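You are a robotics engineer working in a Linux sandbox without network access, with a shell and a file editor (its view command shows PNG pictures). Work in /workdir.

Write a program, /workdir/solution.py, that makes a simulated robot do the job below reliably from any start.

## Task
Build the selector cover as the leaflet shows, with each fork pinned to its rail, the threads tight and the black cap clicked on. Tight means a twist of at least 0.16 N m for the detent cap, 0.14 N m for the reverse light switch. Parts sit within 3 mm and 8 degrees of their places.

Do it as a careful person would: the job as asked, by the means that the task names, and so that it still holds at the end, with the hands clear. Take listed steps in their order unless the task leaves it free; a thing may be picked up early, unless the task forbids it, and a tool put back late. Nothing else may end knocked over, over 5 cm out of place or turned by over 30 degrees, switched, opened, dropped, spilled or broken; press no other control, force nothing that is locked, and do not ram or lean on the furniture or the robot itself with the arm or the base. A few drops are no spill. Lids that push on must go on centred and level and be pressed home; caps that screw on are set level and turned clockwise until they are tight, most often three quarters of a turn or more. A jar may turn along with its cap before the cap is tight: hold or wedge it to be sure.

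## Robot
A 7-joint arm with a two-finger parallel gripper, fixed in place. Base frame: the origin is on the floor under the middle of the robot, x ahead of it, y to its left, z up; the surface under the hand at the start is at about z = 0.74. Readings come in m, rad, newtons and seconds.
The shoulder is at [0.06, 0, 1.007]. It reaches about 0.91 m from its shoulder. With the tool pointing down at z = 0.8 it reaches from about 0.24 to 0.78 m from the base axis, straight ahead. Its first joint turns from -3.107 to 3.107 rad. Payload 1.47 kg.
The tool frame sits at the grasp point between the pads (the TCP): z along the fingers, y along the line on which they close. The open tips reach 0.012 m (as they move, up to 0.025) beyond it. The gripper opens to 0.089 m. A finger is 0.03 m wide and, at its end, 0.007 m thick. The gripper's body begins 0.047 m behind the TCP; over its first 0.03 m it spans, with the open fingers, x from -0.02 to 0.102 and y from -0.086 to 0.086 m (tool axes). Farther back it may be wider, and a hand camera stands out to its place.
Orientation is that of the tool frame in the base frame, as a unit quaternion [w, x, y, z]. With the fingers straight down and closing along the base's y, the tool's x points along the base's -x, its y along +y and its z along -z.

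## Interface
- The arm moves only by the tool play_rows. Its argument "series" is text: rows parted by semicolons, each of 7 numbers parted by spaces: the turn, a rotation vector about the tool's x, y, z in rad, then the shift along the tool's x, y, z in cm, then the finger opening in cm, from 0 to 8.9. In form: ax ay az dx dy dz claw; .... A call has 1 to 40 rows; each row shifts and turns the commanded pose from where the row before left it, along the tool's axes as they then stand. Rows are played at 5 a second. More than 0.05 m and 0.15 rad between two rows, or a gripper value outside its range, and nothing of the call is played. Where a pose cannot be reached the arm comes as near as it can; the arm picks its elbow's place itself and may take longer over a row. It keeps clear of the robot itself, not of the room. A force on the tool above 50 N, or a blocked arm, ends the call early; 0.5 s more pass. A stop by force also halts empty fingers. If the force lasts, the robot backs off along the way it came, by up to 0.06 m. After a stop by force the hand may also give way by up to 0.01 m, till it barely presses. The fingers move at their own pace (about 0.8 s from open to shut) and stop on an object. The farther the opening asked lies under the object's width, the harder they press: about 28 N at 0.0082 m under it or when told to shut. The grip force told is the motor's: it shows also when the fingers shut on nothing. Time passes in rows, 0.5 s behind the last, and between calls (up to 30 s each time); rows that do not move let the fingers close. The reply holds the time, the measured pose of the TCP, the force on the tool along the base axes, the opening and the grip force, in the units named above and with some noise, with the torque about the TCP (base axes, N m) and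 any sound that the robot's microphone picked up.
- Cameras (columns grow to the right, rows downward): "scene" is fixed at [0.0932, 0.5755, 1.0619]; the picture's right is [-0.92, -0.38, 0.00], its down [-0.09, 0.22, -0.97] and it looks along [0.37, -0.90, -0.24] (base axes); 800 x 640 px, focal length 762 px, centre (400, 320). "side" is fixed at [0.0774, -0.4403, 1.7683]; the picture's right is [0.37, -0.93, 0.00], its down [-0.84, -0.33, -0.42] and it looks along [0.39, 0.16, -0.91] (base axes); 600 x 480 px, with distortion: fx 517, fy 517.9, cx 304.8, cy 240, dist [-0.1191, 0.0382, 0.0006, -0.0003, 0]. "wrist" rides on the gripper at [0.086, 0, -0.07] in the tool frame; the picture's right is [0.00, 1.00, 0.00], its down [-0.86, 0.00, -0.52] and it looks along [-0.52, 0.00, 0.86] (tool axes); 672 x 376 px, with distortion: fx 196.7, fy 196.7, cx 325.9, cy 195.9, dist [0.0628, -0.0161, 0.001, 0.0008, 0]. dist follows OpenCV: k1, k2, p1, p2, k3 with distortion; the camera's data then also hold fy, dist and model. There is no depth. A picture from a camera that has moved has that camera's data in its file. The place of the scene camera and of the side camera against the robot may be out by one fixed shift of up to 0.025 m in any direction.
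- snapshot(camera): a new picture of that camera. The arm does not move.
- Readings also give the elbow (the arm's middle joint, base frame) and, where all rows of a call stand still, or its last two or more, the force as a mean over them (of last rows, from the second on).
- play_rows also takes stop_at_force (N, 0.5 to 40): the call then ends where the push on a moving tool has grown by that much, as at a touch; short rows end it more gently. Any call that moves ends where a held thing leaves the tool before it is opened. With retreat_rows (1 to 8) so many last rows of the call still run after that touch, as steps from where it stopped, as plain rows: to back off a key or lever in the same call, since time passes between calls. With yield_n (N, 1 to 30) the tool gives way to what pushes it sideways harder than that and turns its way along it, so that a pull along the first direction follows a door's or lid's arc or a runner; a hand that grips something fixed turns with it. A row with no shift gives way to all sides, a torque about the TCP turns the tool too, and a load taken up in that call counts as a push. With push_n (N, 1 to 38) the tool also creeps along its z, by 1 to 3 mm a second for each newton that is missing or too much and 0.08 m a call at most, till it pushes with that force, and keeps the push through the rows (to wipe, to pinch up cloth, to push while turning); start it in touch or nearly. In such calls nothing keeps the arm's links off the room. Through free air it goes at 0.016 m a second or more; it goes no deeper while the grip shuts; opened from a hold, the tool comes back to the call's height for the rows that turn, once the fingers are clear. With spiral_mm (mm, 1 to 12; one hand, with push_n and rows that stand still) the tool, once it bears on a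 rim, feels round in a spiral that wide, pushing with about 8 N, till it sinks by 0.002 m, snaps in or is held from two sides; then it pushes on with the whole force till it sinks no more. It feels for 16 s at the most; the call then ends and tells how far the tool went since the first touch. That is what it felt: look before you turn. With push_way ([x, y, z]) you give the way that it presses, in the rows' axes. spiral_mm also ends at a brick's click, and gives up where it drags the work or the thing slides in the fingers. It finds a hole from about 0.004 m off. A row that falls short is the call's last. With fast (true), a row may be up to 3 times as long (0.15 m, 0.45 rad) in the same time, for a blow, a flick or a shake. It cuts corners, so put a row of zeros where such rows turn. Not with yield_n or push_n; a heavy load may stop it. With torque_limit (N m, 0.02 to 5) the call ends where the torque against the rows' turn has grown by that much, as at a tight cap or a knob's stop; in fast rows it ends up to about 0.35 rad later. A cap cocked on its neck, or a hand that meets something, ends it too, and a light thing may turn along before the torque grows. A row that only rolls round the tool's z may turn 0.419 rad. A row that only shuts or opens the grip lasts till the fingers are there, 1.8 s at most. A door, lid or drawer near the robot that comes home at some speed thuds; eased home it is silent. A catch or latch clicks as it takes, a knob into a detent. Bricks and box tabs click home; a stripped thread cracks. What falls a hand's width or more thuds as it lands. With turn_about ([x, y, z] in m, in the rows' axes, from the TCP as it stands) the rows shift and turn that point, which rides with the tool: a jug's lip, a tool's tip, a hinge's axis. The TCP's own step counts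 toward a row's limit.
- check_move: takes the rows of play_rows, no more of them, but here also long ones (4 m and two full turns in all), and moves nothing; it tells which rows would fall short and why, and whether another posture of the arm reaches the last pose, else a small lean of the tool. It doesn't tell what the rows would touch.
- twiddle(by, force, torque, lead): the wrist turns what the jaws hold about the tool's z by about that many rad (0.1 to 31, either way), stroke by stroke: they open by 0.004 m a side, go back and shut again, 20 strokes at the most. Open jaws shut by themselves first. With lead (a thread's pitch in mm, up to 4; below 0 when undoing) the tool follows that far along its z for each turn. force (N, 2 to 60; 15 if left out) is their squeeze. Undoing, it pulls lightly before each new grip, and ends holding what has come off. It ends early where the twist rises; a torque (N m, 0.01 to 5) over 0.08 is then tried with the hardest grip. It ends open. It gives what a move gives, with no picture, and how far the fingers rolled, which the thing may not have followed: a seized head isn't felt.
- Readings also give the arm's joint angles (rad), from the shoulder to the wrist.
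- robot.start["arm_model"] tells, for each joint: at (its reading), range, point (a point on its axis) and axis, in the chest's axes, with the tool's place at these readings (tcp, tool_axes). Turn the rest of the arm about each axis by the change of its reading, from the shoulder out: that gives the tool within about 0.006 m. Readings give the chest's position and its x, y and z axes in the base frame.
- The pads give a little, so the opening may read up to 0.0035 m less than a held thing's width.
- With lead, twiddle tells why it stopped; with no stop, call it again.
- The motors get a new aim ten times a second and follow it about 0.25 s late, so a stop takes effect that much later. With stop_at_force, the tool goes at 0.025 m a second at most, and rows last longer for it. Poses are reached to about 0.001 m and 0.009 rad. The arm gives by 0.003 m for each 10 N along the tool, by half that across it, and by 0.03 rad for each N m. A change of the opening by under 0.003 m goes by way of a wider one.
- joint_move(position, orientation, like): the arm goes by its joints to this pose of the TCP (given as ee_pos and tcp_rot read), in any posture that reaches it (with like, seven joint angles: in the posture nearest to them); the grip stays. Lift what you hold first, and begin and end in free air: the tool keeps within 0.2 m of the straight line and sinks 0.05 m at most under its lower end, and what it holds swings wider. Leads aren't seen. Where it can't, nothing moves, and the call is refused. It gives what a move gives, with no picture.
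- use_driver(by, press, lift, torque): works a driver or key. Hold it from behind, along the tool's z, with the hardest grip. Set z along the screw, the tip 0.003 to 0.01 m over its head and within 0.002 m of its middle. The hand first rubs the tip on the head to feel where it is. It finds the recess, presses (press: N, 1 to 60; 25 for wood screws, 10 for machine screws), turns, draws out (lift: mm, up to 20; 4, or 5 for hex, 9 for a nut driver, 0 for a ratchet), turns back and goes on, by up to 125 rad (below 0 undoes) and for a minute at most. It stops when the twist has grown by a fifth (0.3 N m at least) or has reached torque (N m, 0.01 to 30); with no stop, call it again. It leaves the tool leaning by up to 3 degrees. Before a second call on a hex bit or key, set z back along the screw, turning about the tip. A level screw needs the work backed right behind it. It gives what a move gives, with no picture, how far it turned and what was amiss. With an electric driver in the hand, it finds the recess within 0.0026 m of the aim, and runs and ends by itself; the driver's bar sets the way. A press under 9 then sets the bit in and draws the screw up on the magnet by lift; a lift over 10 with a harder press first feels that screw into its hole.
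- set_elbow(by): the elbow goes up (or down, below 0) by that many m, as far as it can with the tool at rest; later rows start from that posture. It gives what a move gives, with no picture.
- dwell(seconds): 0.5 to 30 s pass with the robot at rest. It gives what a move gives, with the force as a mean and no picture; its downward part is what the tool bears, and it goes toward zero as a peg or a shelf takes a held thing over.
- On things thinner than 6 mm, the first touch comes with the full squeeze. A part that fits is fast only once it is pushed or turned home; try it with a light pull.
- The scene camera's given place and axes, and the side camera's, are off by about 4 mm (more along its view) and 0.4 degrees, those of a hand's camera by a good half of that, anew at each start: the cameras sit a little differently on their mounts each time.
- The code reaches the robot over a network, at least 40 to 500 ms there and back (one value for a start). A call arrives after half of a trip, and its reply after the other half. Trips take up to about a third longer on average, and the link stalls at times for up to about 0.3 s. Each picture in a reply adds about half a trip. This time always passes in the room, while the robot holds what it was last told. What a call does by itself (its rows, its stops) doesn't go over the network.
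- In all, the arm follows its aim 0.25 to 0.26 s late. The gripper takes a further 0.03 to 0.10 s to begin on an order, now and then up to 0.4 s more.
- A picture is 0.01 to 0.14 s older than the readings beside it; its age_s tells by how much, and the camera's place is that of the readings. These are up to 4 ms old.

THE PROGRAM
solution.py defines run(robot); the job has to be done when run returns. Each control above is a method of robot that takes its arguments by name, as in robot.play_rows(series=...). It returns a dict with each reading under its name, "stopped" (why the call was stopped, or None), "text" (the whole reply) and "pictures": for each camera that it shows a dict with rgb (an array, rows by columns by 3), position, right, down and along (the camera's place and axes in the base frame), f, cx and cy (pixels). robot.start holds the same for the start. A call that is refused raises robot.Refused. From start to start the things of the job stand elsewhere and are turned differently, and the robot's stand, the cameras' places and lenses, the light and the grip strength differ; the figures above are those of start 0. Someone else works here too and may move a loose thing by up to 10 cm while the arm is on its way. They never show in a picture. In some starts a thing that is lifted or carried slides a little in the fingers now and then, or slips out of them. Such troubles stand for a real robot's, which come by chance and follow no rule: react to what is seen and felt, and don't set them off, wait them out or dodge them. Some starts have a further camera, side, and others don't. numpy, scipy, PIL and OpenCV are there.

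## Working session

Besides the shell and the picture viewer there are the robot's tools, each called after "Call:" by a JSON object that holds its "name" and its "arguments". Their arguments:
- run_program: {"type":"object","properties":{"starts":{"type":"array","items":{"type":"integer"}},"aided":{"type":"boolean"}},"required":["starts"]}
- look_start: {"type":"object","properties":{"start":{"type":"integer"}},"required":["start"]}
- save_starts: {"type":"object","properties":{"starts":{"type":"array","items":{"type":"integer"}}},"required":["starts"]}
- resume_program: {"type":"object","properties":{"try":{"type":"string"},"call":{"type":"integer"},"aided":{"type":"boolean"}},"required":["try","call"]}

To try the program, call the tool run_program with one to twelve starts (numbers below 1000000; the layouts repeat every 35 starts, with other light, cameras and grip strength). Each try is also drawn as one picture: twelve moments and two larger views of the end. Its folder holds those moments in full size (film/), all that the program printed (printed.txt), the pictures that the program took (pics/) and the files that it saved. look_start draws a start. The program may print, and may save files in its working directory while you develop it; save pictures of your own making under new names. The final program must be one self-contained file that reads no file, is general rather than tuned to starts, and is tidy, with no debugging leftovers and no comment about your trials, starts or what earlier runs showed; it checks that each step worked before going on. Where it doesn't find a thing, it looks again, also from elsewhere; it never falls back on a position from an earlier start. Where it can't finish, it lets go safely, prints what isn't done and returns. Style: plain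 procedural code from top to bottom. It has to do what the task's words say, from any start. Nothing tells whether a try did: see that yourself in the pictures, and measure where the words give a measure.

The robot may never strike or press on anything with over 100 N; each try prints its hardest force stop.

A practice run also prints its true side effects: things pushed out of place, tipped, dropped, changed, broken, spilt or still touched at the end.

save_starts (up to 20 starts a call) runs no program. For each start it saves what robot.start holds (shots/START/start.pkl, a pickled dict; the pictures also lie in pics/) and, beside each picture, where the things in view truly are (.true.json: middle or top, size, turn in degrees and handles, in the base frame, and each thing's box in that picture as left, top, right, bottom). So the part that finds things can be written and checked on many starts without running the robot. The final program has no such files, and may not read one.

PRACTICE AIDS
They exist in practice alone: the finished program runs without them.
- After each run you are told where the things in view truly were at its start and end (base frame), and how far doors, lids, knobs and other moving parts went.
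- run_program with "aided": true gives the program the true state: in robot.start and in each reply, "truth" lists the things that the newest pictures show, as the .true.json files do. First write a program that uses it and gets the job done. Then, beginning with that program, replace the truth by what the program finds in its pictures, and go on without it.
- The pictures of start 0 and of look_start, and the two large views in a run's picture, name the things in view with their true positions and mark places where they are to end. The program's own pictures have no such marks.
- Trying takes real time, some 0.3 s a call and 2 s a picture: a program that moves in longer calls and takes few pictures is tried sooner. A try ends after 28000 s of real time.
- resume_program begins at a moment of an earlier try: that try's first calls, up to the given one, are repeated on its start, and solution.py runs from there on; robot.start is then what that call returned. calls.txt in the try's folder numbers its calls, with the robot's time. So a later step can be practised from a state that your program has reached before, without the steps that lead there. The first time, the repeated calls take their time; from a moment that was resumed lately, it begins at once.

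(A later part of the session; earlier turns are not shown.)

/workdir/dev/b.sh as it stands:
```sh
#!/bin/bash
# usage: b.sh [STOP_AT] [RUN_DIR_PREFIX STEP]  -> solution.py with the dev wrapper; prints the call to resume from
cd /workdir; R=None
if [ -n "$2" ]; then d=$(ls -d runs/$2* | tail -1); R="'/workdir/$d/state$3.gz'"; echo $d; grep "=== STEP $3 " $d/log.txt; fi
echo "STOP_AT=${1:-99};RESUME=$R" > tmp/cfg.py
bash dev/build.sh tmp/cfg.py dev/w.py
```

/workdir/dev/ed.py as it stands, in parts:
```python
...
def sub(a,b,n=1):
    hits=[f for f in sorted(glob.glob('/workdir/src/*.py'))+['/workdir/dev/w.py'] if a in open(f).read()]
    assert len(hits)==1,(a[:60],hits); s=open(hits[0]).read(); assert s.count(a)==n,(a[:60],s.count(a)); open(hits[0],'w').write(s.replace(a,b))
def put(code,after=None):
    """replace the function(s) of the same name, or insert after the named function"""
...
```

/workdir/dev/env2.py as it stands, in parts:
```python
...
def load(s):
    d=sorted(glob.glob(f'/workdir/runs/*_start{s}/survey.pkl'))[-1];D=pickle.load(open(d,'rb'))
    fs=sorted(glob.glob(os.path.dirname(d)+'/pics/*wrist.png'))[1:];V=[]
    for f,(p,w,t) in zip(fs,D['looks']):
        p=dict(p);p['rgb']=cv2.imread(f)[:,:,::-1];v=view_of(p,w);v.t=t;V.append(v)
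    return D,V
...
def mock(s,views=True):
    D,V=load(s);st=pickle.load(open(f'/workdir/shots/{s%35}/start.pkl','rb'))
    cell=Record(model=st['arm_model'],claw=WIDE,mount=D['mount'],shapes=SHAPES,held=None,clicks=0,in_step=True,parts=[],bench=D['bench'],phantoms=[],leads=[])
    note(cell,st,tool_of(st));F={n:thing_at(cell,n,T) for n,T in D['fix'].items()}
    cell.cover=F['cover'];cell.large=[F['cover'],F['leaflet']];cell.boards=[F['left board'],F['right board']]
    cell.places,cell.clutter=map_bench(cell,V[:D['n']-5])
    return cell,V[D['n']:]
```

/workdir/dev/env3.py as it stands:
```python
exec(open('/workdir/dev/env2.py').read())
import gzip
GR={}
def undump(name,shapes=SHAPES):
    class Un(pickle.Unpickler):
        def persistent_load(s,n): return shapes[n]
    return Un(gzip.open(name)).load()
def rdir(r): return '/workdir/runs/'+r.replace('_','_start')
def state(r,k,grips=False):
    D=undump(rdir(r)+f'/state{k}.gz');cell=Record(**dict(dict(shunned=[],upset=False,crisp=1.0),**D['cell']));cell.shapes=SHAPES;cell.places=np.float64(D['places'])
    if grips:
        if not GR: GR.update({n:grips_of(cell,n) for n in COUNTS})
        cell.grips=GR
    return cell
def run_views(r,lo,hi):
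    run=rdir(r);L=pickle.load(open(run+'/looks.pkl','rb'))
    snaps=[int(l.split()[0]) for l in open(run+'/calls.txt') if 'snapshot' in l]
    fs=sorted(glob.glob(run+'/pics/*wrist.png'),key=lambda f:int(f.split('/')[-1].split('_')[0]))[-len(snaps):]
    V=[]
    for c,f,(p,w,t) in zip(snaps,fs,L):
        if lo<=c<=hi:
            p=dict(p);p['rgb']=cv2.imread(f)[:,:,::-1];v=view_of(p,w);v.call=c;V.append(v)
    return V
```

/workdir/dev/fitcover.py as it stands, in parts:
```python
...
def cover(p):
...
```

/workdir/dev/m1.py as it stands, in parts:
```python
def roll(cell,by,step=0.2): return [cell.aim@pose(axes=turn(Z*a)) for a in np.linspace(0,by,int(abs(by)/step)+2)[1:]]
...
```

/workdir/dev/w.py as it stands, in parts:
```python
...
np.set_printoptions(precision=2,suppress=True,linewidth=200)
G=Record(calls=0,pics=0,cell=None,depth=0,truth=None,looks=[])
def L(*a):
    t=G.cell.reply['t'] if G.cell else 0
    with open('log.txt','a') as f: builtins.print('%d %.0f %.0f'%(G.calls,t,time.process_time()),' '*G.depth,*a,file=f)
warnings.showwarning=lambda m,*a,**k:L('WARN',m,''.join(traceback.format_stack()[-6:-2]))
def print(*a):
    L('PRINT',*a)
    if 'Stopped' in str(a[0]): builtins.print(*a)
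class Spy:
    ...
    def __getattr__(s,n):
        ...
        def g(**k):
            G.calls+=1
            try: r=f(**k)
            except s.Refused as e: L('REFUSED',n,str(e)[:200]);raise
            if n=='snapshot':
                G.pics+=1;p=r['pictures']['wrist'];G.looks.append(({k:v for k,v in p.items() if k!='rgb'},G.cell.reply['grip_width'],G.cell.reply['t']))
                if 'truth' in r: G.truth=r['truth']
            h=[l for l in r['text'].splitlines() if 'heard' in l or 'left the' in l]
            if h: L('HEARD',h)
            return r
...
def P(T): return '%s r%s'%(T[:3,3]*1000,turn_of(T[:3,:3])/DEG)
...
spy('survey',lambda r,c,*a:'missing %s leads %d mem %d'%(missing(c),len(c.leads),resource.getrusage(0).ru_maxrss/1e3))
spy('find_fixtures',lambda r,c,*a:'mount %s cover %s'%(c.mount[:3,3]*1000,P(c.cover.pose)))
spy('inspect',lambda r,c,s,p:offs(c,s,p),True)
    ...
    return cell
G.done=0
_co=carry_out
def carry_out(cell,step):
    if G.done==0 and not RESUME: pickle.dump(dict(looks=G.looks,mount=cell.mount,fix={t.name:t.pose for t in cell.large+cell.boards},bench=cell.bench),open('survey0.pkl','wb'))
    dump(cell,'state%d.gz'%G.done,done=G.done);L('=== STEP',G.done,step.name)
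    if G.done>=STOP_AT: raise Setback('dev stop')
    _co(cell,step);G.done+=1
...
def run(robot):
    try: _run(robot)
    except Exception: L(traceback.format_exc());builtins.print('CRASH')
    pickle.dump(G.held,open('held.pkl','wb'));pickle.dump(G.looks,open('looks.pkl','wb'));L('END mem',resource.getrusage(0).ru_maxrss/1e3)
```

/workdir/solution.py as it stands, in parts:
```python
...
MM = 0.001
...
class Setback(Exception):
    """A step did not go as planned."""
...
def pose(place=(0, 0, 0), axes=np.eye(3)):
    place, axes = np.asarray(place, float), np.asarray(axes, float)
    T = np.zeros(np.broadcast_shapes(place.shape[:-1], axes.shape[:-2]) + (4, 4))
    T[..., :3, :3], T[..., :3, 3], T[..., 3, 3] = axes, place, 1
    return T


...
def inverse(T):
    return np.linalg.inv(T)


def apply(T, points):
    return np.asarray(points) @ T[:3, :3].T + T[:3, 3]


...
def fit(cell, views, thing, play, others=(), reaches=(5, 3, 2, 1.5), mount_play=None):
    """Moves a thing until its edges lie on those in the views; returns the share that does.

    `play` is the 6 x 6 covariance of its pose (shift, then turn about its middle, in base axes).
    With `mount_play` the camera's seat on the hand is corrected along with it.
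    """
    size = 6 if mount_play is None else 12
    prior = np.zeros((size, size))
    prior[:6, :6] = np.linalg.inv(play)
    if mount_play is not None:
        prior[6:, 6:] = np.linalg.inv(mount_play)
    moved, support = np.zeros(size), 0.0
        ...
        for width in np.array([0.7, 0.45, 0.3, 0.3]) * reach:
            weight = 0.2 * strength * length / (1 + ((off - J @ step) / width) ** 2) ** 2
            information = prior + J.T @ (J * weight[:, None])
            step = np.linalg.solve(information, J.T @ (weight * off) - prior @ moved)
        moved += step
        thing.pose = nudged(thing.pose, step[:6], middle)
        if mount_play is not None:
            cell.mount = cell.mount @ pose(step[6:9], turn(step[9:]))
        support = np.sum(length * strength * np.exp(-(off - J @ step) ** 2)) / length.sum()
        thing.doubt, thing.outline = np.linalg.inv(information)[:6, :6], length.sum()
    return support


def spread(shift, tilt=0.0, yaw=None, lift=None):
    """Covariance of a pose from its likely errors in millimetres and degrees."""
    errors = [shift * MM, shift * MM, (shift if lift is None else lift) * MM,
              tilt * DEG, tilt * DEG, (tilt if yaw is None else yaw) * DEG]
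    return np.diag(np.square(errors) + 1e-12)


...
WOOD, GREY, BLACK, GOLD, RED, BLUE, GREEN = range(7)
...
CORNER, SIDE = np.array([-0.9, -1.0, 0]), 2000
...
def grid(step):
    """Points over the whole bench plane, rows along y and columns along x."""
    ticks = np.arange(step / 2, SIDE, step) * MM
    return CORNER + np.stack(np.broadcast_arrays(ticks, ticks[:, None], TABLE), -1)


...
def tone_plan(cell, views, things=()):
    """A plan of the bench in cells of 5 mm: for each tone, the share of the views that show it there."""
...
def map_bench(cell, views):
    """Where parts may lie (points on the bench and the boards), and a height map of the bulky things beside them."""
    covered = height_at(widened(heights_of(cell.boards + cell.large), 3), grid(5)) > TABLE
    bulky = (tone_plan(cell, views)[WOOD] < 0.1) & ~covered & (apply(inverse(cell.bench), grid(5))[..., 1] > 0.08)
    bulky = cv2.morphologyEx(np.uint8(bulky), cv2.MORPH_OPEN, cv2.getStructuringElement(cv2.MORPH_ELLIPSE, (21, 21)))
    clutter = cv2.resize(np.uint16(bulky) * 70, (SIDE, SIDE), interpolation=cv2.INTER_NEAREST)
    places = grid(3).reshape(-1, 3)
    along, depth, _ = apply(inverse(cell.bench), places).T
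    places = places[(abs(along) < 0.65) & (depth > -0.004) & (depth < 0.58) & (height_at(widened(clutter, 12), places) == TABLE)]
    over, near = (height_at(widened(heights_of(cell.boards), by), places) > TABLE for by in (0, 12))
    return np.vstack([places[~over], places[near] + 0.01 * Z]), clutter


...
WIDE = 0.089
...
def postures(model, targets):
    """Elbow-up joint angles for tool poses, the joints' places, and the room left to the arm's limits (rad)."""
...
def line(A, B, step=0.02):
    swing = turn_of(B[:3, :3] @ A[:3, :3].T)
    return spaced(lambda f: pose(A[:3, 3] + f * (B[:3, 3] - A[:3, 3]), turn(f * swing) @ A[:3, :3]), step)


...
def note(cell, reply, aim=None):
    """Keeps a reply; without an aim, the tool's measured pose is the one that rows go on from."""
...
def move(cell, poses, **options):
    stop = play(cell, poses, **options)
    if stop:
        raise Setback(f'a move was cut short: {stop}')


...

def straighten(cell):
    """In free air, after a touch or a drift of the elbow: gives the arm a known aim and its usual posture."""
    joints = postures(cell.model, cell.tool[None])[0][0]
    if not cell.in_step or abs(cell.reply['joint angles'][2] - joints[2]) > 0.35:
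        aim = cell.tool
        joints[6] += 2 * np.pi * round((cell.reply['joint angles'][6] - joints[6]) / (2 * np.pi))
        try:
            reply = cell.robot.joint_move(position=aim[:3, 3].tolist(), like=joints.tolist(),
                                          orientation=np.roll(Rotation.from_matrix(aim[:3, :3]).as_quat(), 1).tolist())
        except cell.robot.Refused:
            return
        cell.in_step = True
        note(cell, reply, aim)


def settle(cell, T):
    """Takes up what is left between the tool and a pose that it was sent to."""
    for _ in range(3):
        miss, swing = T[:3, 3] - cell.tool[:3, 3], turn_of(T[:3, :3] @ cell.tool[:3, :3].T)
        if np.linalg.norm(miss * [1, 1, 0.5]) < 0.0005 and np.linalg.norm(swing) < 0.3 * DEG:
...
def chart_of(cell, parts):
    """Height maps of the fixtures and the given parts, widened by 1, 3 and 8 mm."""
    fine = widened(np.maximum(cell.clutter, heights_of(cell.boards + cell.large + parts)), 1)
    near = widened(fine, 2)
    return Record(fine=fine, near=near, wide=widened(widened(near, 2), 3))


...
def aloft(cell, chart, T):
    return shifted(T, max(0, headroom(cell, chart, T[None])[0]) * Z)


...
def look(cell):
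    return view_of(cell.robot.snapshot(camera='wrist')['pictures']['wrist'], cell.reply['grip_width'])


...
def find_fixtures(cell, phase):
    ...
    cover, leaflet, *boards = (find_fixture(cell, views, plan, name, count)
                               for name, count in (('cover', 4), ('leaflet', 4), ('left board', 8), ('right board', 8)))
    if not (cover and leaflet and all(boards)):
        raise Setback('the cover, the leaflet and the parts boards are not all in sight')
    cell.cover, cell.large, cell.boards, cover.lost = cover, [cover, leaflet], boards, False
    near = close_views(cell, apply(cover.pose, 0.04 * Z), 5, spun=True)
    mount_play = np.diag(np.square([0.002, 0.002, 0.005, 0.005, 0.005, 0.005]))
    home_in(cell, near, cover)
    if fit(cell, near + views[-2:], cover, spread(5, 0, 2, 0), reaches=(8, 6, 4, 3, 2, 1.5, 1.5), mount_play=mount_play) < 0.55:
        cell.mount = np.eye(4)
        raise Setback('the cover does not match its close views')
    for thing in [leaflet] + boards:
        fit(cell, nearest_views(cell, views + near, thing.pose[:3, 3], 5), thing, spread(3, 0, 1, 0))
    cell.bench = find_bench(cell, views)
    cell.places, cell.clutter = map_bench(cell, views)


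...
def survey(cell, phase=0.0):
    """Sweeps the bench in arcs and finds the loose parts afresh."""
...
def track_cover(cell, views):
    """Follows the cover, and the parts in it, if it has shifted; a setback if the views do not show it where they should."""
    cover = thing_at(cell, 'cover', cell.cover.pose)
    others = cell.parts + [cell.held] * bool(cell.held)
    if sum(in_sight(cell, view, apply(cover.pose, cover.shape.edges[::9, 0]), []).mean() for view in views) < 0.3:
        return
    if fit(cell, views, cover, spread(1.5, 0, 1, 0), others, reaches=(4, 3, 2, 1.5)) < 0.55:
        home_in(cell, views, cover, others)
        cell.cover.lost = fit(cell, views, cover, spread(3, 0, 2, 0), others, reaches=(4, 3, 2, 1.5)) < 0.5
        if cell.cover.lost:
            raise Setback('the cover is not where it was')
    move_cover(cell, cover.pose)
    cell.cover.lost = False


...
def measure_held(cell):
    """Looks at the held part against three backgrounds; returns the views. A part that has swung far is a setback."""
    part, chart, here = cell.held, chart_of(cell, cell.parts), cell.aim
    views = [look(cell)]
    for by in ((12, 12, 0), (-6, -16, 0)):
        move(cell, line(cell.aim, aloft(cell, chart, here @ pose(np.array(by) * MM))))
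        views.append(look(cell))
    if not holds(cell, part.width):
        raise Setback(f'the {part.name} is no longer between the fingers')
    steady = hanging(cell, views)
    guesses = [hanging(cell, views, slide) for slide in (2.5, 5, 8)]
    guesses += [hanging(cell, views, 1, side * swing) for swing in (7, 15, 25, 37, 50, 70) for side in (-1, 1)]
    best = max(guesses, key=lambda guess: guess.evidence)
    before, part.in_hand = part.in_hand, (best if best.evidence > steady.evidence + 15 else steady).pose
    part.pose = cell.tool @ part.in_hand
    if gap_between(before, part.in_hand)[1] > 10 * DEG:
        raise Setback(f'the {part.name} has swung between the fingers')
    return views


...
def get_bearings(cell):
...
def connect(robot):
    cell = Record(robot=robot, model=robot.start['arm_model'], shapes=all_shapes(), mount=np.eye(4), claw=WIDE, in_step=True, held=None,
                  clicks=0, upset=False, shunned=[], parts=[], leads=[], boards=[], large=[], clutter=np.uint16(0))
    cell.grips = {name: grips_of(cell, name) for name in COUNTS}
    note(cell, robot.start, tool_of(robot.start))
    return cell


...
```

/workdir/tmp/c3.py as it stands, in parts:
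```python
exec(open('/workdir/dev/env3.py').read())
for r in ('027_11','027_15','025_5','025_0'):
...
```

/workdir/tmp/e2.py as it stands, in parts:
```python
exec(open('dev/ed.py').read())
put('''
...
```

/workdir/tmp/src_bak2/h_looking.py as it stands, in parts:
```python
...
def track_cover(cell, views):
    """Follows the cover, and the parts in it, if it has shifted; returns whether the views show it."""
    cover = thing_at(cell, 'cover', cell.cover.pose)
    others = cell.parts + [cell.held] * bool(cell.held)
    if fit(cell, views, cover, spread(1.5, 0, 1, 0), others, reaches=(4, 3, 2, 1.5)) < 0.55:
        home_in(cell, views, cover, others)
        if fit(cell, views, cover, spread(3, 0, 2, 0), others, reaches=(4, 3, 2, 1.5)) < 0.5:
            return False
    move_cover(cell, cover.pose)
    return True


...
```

```bash
cd /workdir; cp -r src tmp/src_bak4; cat > tmp/e1.py <<'E'
exec(open('dev/ed.py').read())
put('''def straighten(cell):
    """In free air, after a touch or a drift of the elbow: gives the arm a known aim and, bit by bit, its usual posture."""
    aim, joints = cell.tool, np.array(cell.reply['joint angles'])
    usual = postures(cell.model, aim[None])[0][0]
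    usual[6] += 2 * np.pi * round((joints[6] - usual[6]) / (2 * np.pi))
    drift = abs(usual - joints).max()
    if cell.in_step and drift < 0.35:
        return
    for like in np.linspace(joints, usual, 2 + int(drift / 0.25))[1:]:
        try:
            reply = cell.robot.joint_move(position=aim[:3, 3].tolist(), like=like.tolist(),
                                          orientation=np.roll(Rotation.from_matrix(aim[:3, :3]).as_quat(), 1).tolist())
        except cell.robot.Refused:
            return
        cell.in_step = True
        note(cell, reply, None if reply['stopped'] else aim)
        if reply['stopped']:
            raise Setback(f'a move was cut short: {reply["stopped"]}')
''')
sub("support = np.sum(length * strength * np.exp(-(off - J @ step) ** 2)) / length.sum()","support = np.sum(length * strength * np.exp(-(off - J @ step) ** 2)) / length.sum() / cell.clarity")
sub('''returns the share that does.

    `play`''','''returns the share that does, as a sharp camera would show it.

    `play`''')
sub('''    if fit(cell, near + views[-2:], cover, spread(5, 0, 2, 0), reaches=(8, 6, 4, 3, 2, 1.5, 1.5), mount_play=mount_play) < 0.55:
        cell.mount = np.eye(4)
        raise Setback('the cover does not match its close views')
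''','''    support = fit(cell, near + views[-2:], cover, spread(5, 0, 2, 0), reaches=(8, 6, 4, 3, 2, 1.5, 1.5), mount_play=mount_play)
    if support < 0.46:
        cell.mount = np.eye(4)
        raise Setback('the cover does not match its close views')
    cell.clarity = min(1, support / 0.72)
''')
sub("mount=np.eye(4), claw=WIDE, in_step=True, held=None,\n                  clicks=0,","mount=np.eye(4), clarity=1, claw=WIDE, in_step=True,\n                  held=None, clicks=0,")
sub("reaches=(4, 3, 2, 1.5)) < 0.55:\n        home_in","reaches=(4, 3, 2, 1.5)) < 0.5:\n        home_in")
sub("others, reaches=(4, 3, 2, 1.5)) < 0.5\n","others, reaches=(4, 3, 2, 1.5)) < 0.42\n")
sub('''"""Where parts may lie (points on the bench and the boards), and a height map of the bulky things beside them."""''','''"""Where parts may lie (points on the bench and the boards), and a height map of the bulky things and walls around them."""''')
sub('''    bulky = (tone_plan(cell, views)[WOOD] < 0.1) & ~covered & (apply(inverse(cell.bench), grid(5))[..., 1] > 0.08)
''','''    along, depth, _ = np.moveaxis(apply(inverse(cell.bench), grid(5)), -1, 0)
    bulky = (tone_plan(cell, views)[WOOD] < 0.1) & ~covered & (depth > 0.08)
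''')
sub("clutter = cv2.resize(np.uint16(bulky) * 70, (SIDE","clutter = cv2.resize(np.uint16(np.where((abs(along) > 0.69) | (depth > 0.67), 500, 70 * bulky)), (SIDE")
sub("(abs(along) < 0.65) & (depth > -0.004) & (depth < 0.58)","(abs(along) < 0.57) & (depth > -0.012) & (depth < 0.52)")
sub('''against three backgrounds''','''against two backgrounds''')
sub('''    for by in ((12, 12, 0), (-6, -16, 0)):
        move(cell, line(cell.aim, aloft(cell, chart, here @ pose(np.array(by) * MM))))
        views.append(look(cell))
''','''    move(cell, line(cell.aim, aloft(cell, chart, cell.aim @ pose(np.array([12, 12, 0]) * MM))))
    views.append(look(cell))
''')
sub("part, chart, here = cell.held, chart_of(cell, cell.parts), cell.aim","part, chart = cell.held, chart_of(cell, cell.parts)")
sub("steady.evidence + 15","steady.evidence + 35")
E
python tmp/e1.py; cat dev/ed.py | head -30
python - <<'E'
s=open('/workdir/dev/w.py').read()
s=s.replace("def print(*a):\n    L('PRINT',*a)\n","class Cap(BaseException): pass\nG.nosight=0\ndef print(*a):\n    L('PRINT',*a)\n    G.nosight+='is in sight' in str(a[0])\n    if G.nosight>=1 and 'is in sight' in str(a[0]): raise Cap('no sight')\n")
s=s.replace("            G.calls+=1\n","            G.calls+=1\n            if G.cell and G.cell.reply['t']>G.tmax: raise Cap('time')\n")
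s=s.replace("G=Record(calls=0,","G=Record(tmax=2700,calls=0,")
s=s.replace("    except Exception: L(traceback","    except Cap as e: L('PRINT CAP',e);builtins.print('CAP',e)\n    except Exception: L(traceback")
s=s.replace("'mount %s cover %s'%(c.mount[:3,3]*1000,P(c.cover.pose))","'mount %s cover %s clarity %.2f'%(c.mount[:3,3]*1000,P(c.cover.pose),c.clarity)")
s=s.replace("dict(looks=G.looks,mount=cell.mount,","dict(looks=G.looks,n=G.nfix,clarity=cell.clarity,mount=cell.mount,")
s=s.replace("G.done=0\n","G.done=0\n_gb=get_bearings\ndef get_bearings(c): _gb(c);G.nfix=len(G.looks)\n")
open('/workdir/dev/w.py','w').write(s)
s=open('/workdir/dev/env2.py').read()
s=s.replace("d=sorted(glob.glob(f'/workdir/runs/*_start{s}/survey.pkl'))[-1]","d=sorted(glob.glob(f'/workdir/runs/*_start{s}/survey.pkl')+glob.glob(f'/workdir/runs/02[89]_start{s}/survey0.pkl'))[-1]")
s=s.replace("cell=Record(model=","cell=Record(clarity=D.get('clarity',1),shunned=[],model=")
open('/workdir/dev/env2.py','w').write(s)
s=open('/workdir/dev/env3.py').read()
s=s.replace("crisp=1.0","clarity=1.0");open('/workdir/dev/env3.py','w').write(s)
E
bash dev/b.sh 0; python -c "import ast;ast.parse(open('solution.py').read())"
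```

```text
import glob,re
def sub(a,b,n=1):
    hits=[f for f in sorted(glob.glob('/workdir/src/*.py'))+['/workdir/dev/w.py'] if a in open(f).read()]
    assert len(hits)==1,(a[:60],hits); s=open(hits[0]).read(); assert s.count(a)==n,(a[:60],s.count(a)); open(hits[0],'w').write(s.replace(a,b))
def put(code,after=None):
    """replace the function(s) of the same name, or insert after the named function"""
    for fn in re.split(r'\n\n\n(?=def |@)',code.strip('\n')):
        name=re.search(r'def (\w+)',fn).group(1)
        for key in (name,after):
            pat=re.compile(r'^(@cache\n)?def %s\(.*?(?=\n\n\n|\n?\Z)'%key,re.S|re.M)
            hits=[f for f in sorted(glob.glob('/workdir/src/*.py')) if pat.search(open(f).read())]
            if hits:
                s=open(hits[0]).read();m=pat.search(s)
                s=s[:m.start()]+fn+s[m.end():] if key==name else s[:m.end()]+'\n\n\n'+fn+s[m.end():]
                open(hits[0],'w').write(s);break
        else: raise Exception('no place for '+name)
        after=name
def drop(name):
    pat=re.compile(r'\n\n\n(@cache\n)?def %s\(.*?(?=\n\n\n|\n?\Z)'%name,re.S)
    f=[f for f in sorted(glob.glob('/workdir/src/*.py')) if pat.search(open(f).read())][0]
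    s=open(f).read();open(f,'w').write(pat.sub('',s,1))
built 2112 lines
```

Call:
{"name": "run_program", "arguments": {"starts": [21,22,23,24,25,26,27]}}

```text
start 21: the program ran to its end; ended at 168 s after 86 calls; force stops 0; side effects: none; picture: runs/028_start21/film.png
truly, at the start (base frame, m): selector cover middle [0.346, 0.524, 0.771], turned 42.0 degrees; big shift fork middle [0.134, 0.58, 0.781], turned -25.0 degrees; selector rail middle [0.187, 0.799, 0.748], turned -143.0 degrees; fork pin middle [0.061, 0.533, 0.756], turned -148.0 degrees; detent plunger middle [0.117, 0.663, 0.769], turned 40.0 degrees; detent spring middle [0.166, 0.636, 0.758], turned -2.0 degrees; small shift fork middle [0.265, 0.33, 0.768], turned -114.0 degrees; selector rail middle [0.478, 0.133, 0.754], turned -145.0 degrees; fork pin middle [0.518, 0.16, 0.757], turned 74.0 degrees; detent plunger middle [0.209, 0.444, 0.759], turned -112.0 degrees; detent spring middle [0.517, 0.511, 0.748], turned -11.0 degrees; interlock plunger middle [0.078, 0.707, 0.757], turned -56.0 degrees; detent cap middle [0.246, 0.617, 0.759], turned 76.0 degrees; detent cap middle [0.457, 0.387, 0.769], turned -174.0 degrees; reverse light switch middle [0.152, 0.388, 0.76], turned -35.0 degrees; breather cap middle [0.598, 0.341, 0.747], turned -156.0 degrees
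truly, at the end (base frame, m): selector cover middle [0.346, 0.524, 0.771], turned 42.0 degrees; big shift fork middle [0.134, 0.58, 0.781], turned -25.0 degrees; selector rail middle [0.187, 0.799, 0.748], turned -143.0 degrees; fork pin middle [0.061, 0.533, 0.756], turned -148.0 degrees; detent plunger middle [0.117, 0.663, 0.769], turned 40.0 degrees; detent spring middle [0.166, 0.636, 0.758], turned -2.0 degrees; small shift fork middle [0.265, 0.33, 0.768], turned -114.0 degrees; selector rail middle [0.478, 0.133, 0.754], turned -145.0 degrees; fork pin middle [0.518, 0.16, 0.757], turned 74.0 degrees; detent plunger middle [0.209, 0.444, 0.759], turned -112.0 degrees; detent spring middle [0.517, 0.511, 0.748], turned -11.0 degrees; interlock plunger middle [0.078, 0.707, 0.757], turned -56.0 degrees; detent cap middle [0.246, 0.617, 0.759], turned 76.0 degrees; detent cap middle [0.477, 0.299, 0.769], turned 174.0 degrees; reverse light switch middle [0.152, 0.388, 0.76], turned -35.0 degrees; breather cap middle [0.598, 0.341, 0.747], turned -156.0 degrees
Stopped: dev stop. Not done: big fork, small fork, rail, rail, pin, pin, interlock, plunger, plunger, spring, spring, cap, cap, switch, breather.

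start 22: the program ran to its end; ended at 164 s after 95 calls; force stops 0; side effects: none; picture: runs/028_start22/film.png
truly, at the start (base frame, m): selector cover middle [0.465, -0.129, 0.771], turned 50.0 degrees; big shift fork middle [0.592, 0.073, 0.771], turned 119.0 degrees; selector rail middle [0.331, 0.159, 0.757], turned -93.0 degrees; fork pin middle [0.331, 0.072, 0.756], turned -102.0 degrees; detent plunger middle [0.366, 0.038, 0.769], turned -90.0 degrees; detent spring middle [0.275, -0.052, 0.748], turned 112.0 degrees; small shift fork middle [0.594, -0.435, 0.768], turned 78.0 degrees; selector rail middle [0.481, -0.434, 0.762], turned 106.0 degrees; fork pin middle [0.328, -0.438, 0.756], turned 15.0 degrees; detent plunger middle [0.301, -0.224, 0.759], turned -78.0 degrees; detent spring middle [0.627, -0.263, 0.748], turned -67.0 degrees; interlock plunger middle [0.395, 0.312, 0.747], turned -61.0 degrees; detent cap middle [0.44, 0.148, 0.769], turned -94.0 degrees; detent cap middle [0.593, -0.356, 0.754], turned -99.0 degrees; reverse light switch middle [0.291, -0.477, 0.76], turned -142.0 degrees; breather cap middle [0.33, -0.392, 0.757], turned 102.0 degrees
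truly, at the end (base frame, m): selector cover middle [0.465, -0.129, 0.771], turned 50.0 degrees; big shift fork middle [0.592, 0.073, 0.771], turned 119.0 degrees; selector rail middle [0.331, 0.159, 0.757], turned -93.0 degrees; fork pin middle [0.331, 0.072, 0.756], turned -102.0 degrees; detent plunger middle [0.366, 0.038, 0.769], turned -90.0 degrees; detent spring middle [0.275, -0.052, 0.748], turned 112.0 degrees; small shift fork middle [0.594, -0.435, 0.768], turned 78.0 degrees; selector rail middle [0.481, -0.434, 0.762], turned 106.0 degrees; fork pin middle [0.328, -0.438, 0.756], turned 15.0 degrees; detent plunger middle [0.301, -0.224, 0.759], turned -78.0 degrees; detent spring middle [0.627, -0.263, 0.748], turned -67.0 degrees; interlock plunger middle [0.395, 0.312, 0.747], turned -61.0 degrees; detent cap middle [0.44, 0.148, 0.769], turned -94.0 degrees; detent cap middle [0.593, -0.356, 0.754], turned -99.0 degrees; reverse light switch middle [0.291, -0.477, 0.76], turned -142.0 degrees; breather cap middle [0.33, -0.392, 0.757], turned 102.0 degrees
Stopped: dev stop. Not done: big fork, small fork, rail, rail, pin, pin, interlock, plunger, plunger, spring, spring, cap, cap, switch, breather.

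start 23: the program ran to its end; ended at 187 s after 105 calls; force stops 0; side effects: none; picture: runs/028_start23/film.png
truly, at the start (base frame, m): selector cover middle [0.45, 0.008, 0.771], turned -160.0 degrees; big shift fork middle [0.677, 0.029, 0.771], turned 166.0 degrees; selector rail middle [0.454, 0.434, 0.754], turned 22.0 degrees; fork pin middle [0.318, 0.191, 0.757], turned -12.0 degrees; detent plunger middle [0.618, 0.169, 0.759], turned 11.0 degrees; detent spring middle [0.673, 0.169, 0.748], turned -109.0 degrees; small shift fork middle [0.57, -0.149, 0.778], turned -134.0 degrees; selector rail middle [0.489, -0.345, 0.763], turned -90.0 degrees; fork pin middle [0.419, 0.142, 0.757], turned 32.0 degrees; detent plunger middle [0.505, -0.416, 0.759], turned -141.0 degrees; detent spring middle [0.509, -0.17, 0.758], turned 145.0 degrees; interlock plunger middle [0.456, 0.192, 0.757], turned 0.0 degrees; detent cap middle [0.655, 0.324, 0.759], turned 167.0 degrees; detent cap middle [0.356, -0.193, 0.759], turned -116.0 degrees; reverse light switch middle [0.511, -0.235, 0.77], turned -30.0 degrees; breather cap middle [0.627, -0.305, 0.747], turned 159.0 degrees
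truly, at the end (base frame, m): selector cover middle [0.45, 0.008, 0.771], turned -160.0 degrees; big shift fork middle [0.677, 0.029, 0.771], turned 166.0 degrees; selector rail middle [0.454, 0.434, 0.754], turned 22.0 degrees; fork pin middle [0.318, 0.191, 0.757], turned -12.0 degrees; detent plunger middle [0.618, 0.169, 0.759], turned 11.0 degrees; detent spring middle [0.673, 0.169, 0.748], turned -109.0 degrees; small shift fork middle [0.57, -0.149, 0.778], turned -134.0 degrees; selector rail middle [0.489, -0.345, 0.763], turned -90.0 degrees; fork pin middle [0.419, 0.142, 0.757], turned 32.0 degrees; detent plunger middle [0.505, -0.416, 0.759], turned -141.0 degrees; detent spring middle [0.509, -0.17, 0.758], turned 145.0 degrees; interlock plunger middle [0.456, 0.192, 0.757], turned 0.0 degrees; detent cap middle [0.655, 0.324, 0.759], turned 167.0 degrees; detent cap middle [0.356, -0.193, 0.759], turned -116.0 degrees; reverse light switch middle [0.511, -0.235, 0.77], turned -30.0 degrees; breather cap middle [0.627, -0.305, 0.747], turned 159.0 degrees
Stopped: dev stop. Not done: big fork, small fork, rail, rail, pin, pin, interlock, plunger, plunger, spring, spring, cap, cap, switch, breather.

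start 24: the program ran to its end; ended at 190 s after 96 calls; force stops 0; side effects: none; picture: runs/028_start24/film.png
truly, at the start (base frame, m): selector cover middle [0.424, -0.219, 0.771], turned -1.0 degrees; big shift fork middle [0.309, -0.065, 0.771], turned 30.0 degrees; selector rail middle [0.531, 0.076, 0.758], turned -60.0 degrees; fork pin middle [0.377, 0.154, 0.757], turned 32.0 degrees; detent plunger middle [0.277, -0.161, 0.759], turned 22.0 degrees; detent spring middle [0.281, -0.008, 0.748], turned 58.0 degrees; small shift fork middle [0.611, -0.235, 0.768], turned -167.0 degrees; selector rail middle [0.426, -0.555, 0.758], turned 81.0 degrees; fork pin middle [0.594, -0.549, 0.747], turned 179.0 degrees; detent plunger middle [0.615, -0.439, 0.759], turned 144.0 degrees; detent spring middle [0.321, -0.61, 0.758], turned -86.0 degrees; interlock plunger middle [0.372, 0.071, 0.757], turned 2.0 degrees; detent cap middle [0.315, 0.022, 0.754], turned -93.0 degrees; detent cap middle [0.452, -0.653, 0.759], turned 93.0 degrees; reverse light switch middle [0.538, -0.336, 0.76], turned 166.0 degrees; breather cap middle [0.398, -0.361, 0.747], turned 133.0 degrees
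truly, at the end (base frame, m): selector cover middle [0.424, -0.219, 0.771], turned -1.0 degrees; big shift fork middle [0.309, -0.065, 0.771], turned 30.0 degrees; selector rail middle [0.531, 0.076, 0.758], turned -60.0 degrees; fork pin middle [0.377, 0.154, 0.757], turned 32.0 degrees; detent plunger middle [0.277, -0.161, 0.759], turned 22.0 degrees; detent spring middle [0.281, -0.008, 0.748], turned 58.0 degrees; small shift fork middle [0.611, -0.235, 0.768], turned -167.0 degrees; selector rail middle [0.426, -0.555, 0.758], turned 81.0 degrees; fork pin middle [0.594, -0.549, 0.747], turned 179.0 degrees; detent plunger middle [0.615, -0.439, 0.759], turned 144.0 degrees; detent spring middle [0.321, -0.61, 0.758], turned -86.0 degrees; interlock plunger middle [0.372, 0.071, 0.757], turned 2.0 degrees; detent cap middle [0.315, 0.022, 0.754], turned -93.0 degrees; detent cap middle [0.452, -0.653, 0.759], turned 93.0 degrees; reverse light switch middle [0.538, -0.336, 0.76], turned 166.0 degrees; breather cap middle [0.398, -0.361, 0.747], turned 133.0 degrees
Stopped: the cover and the things around it could not be found. Not done: big fork, small fork, rail, rail, pin, pin, interlock, plunger, plunger, spring, spring, cap, cap, switch, breather.

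start 25: the program ran to its end; ended at 197 s after 94 calls; force stops 0; side effects: none; picture: runs/028_start25/film.png
truly, at the start (base frame, m): selector cover middle [0.591, 0.347, 0.771], turned -136.0 degrees; big shift fork middle [0.497, 0.171, 0.771], turned 31.0 degrees; selector rail middle [0.249, 0.568, 0.754], turned 70.0 degrees; fork pin middle [0.429, 0.576, 0.757], turned 106.0 degrees; detent plunger middle [0.46, 0.42, 0.769], turned -76.0 degrees; detent spring middle [0.403, 0.455, 0.758], turned -91.0 degrees; small shift fork middle [0.68, 0.254, 0.768], turned 119.0 degrees; selector rail middle [0.812, -0.028, 0.754], turned -95.0 degrees; fork pin middle [0.707, -0.058, 0.757], turned -129.0 degrees; detent plunger middle [0.617, 0.204, 0.759], turned -2.0 degrees; detent spring middle [0.879, 0.144, 0.748], turned 76.0 degrees; interlock plunger middle [0.337, 0.354, 0.757], turned 72.0 degrees; detent cap middle [0.376, 0.636, 0.759], turned -91.0 degrees; detent cap middle [0.761, 0.274, 0.759], turned -15.0 degrees; reverse light switch middle [0.672, -0.012, 0.76], turned 123.0 degrees; breather cap middle [0.52, 0.106, 0.747], turned -2.0 degrees
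truly, at the end (base frame, m): selector cover middle [0.591, 0.347, 0.771], turned -136.0 degrees; big shift fork middle [0.497, 0.171, 0.771], turned 31.0 degrees; selector rail middle [0.249, 0.568, 0.754], turned 70.0 degrees; fork pin middle [0.429, 0.576, 0.757], turned 106.0 degrees; detent plunger middle [0.46, 0.42, 0.769], turned -76.0 degrees; detent spring middle [0.403, 0.455, 0.758], turned -91.0 degrees; small shift fork middle [0.68, 0.254, 0.768], turned 119.0 degrees; selector rail middle [0.812, -0.028, 0.754], turned -95.0 degrees; fork pin middle [0.707, -0.058, 0.757], turned -129.0 degrees; detent plunger middle [0.617, 0.204, 0.759], turned -2.0 degrees; detent spring middle [0.879, 0.144, 0.748], turned 76.0 degrees; interlock plunger middle [0.337, 0.354, 0.757], turned 72.0 degrees; detent cap middle [0.376, 0.636, 0.759], turned -91.0 degrees; detent cap middle [0.761, 0.274, 0.759], turned -15.0 degrees; reverse light switch middle [0.672, -0.012, 0.76], turned 123.0 degrees; breather cap middle [0.52, 0.106, 0.747], turned -2.0 degrees
Stopped: the cover and the things around it could not be found. Not done: big fork, small fork, rail, rail, pin, pin, interlock, plunger, plunger, spring, spring, cap, cap, switch, breather.

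start 26: the program ran to its end; ended at 183 s after 94 calls; force stops 0; side effects: none; picture: runs/028_start26/film.png
truly, at the start (base frame, m): selector cover middle [0.541, 0.299, 0.771], turned -135.0 degrees; big shift fork middle [0.409, 0.477, 0.776], turned -71.0 degrees; selector rail middle [0.21, 0.528, 0.764], turned 138.0 degrees; fork pin middle [0.349, 0.349, 0.757], turned -59.0 degrees; detent plunger middle [0.301, 0.278, 0.759], turned -153.0 degrees; detent spring middle [0.363, 0.517, 0.748], turned 57.0 degrees; small shift fork middle [0.449, 0.143, 0.768], turned -138.0 degrees; selector rail middle [0.679, -0.098, 0.754], turned 174.0 degrees; fork pin middle [0.369, 0.247, 0.757], turned 71.0 degrees; detent plunger middle [0.742, -0.021, 0.759], turned -148.0 degrees; detent spring middle [0.773, 0.114, 0.748], turned -158.0 degrees; interlock plunger middle [0.119, 0.423, 0.757], turned 139.0 degrees; detent cap middle [0.498, 0.455, 0.759], turned 131.0 degrees; detent cap middle [0.537, -0.048, 0.759], turned -140.0 degrees; reverse light switch middle [0.61, 0.12, 0.762], turned -1.0 degrees; breather cap middle [0.376, 0.197, 0.747], turned -83.0 degrees
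truly, at the end (base frame, m): selector cover middle [0.541, 0.299, 0.771], turned -135.0 degrees; big shift fork middle [0.409, 0.477, 0.776], turned -71.0 degrees; selector rail middle [0.21, 0.528, 0.764], turned 138.0 degrees; fork pin middle [0.349, 0.349, 0.757], turned -59.0 degrees; detent plunger middle [0.301, 0.278, 0.759], turned -153.0 degrees; detent spring middle [0.363, 0.517, 0.748], turned 57.0 degrees; small shift fork middle [0.449, 0.143, 0.768], turned -138.0 degrees; selector rail middle [0.679, -0.098, 0.754], turned 174.0 degrees; fork pin middle [0.369, 0.247, 0.757], turned 71.0 degrees; detent plunger middle [0.742, -0.021, 0.759], turned -148.0 degrees; detent spring middle [0.773, 0.114, 0.748], turned -158.0 degrees; interlock plunger middle [0.119, 0.423, 0.757], turned 139.0 degrees; detent cap middle [0.498, 0.455, 0.759], turned 131.0 degrees; detent cap middle [0.537, -0.048, 0.759], turned -140.0 degrees; reverse light switch middle [0.61, 0.12, 0.762], turned -1.0 degrees; breather cap middle [0.376, 0.197, 0.747], turned -83.0 degrees
Stopped: dev stop. Not done: big fork, small fork, rail, rail, pin, pin, interlock, plunger, plunger, spring, spring, cap, cap, switch, breather.

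start 27: the program ran to its end; ended at 213 s after 109 calls; force stops 0; side effects: none; picture: runs/028_start27/film.png
truly, at the start (base frame, m): selector cover middle [0.273, 0.506, 0.771], turned -11.0 degrees; big shift fork middle [0.16, 0.327, 0.771], turned -145.0 degrees; selector rail middle [-0.161, 0.401, 0.748], turned 18.0 degrees; fork pin middle [0.312, 0.376, 0.757], turned 47.0 degrees; detent plunger middle [0.144, 0.272, 0.759], turned 149.0 degrees; detent spring middle [-0.03, 0.565, 0.748], turned 46.0 degrees; small shift fork middle [0.271, 0.302, 0.768], turned 100.0 degrees; selector rail middle [0.55, 0.592, 0.754], turned -169.0 degrees; fork pin middle [0.349, 0.315, 0.757], turned -104.0 degrees; detent plunger middle [0.73, 0.421, 0.759], turned -142.0 degrees; detent spring middle [0.464, 0.297, 0.748], turned 142.0 degrees; interlock plunger middle [-0.098, 0.54, 0.757], turned -116.0 degrees; detent cap middle [0.099, 0.549, 0.769], turned -72.0 degrees; detent cap middle [0.53, 0.289, 0.759], turned -32.0 degrees; reverse light switch middle [0.483, 0.467, 0.77], turned -154.0 degrees; breather cap middle [0.589, 0.45, 0.757], turned 53.0 degrees
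truly, at the end (base frame, m): selector cover middle [0.273, 0.506, 0.771], turned -11.0 degrees; big shift fork middle [0.16, 0.327, 0.771], turned -145.0 degrees; selector rail middle [-0.161, 0.401, 0.748], turned 18.0 degrees; fork pin middle [0.312, 0.376, 0.757], turned 47.0 degrees; detent plunger middle [0.144, 0.272, 0.759], turned 149.0 degrees; detent spring middle [-0.03, 0.565, 0.748], turned 46.0 degrees; small shift fork middle [0.271, 0.302, 0.768], turned 100.0 degrees; selector rail middle [0.55, 0.592, 0.754], turned -169.0 degrees; fork pin middle [0.349, 0.315, 0.757], turned -104.0 degrees; detent plunger middle [0.73, 0.421, 0.759], turned -142.0 degrees; detent spring middle [0.464, 0.297, 0.748], turned 142.0 degrees; interlock plunger middle [-0.098, 0.54, 0.757], turned -116.0 degrees; detent cap middle [0.099, 0.549, 0.769], turned -72.0 degrees; detent cap middle [0.53, 0.289, 0.759], turned -32.0 degrees; reverse light switch middle [0.483, 0.467, 0.77], turned -154.0 degrees; breather cap middle [0.589, 0.45, 0.757], turned 53.0 degrees
Stopped: dev stop. Not done: big fork, small fork, rail, rail, pin, pin, interlock, plunger, plunger, spring, spring, cap, cap, switch, breather.
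```

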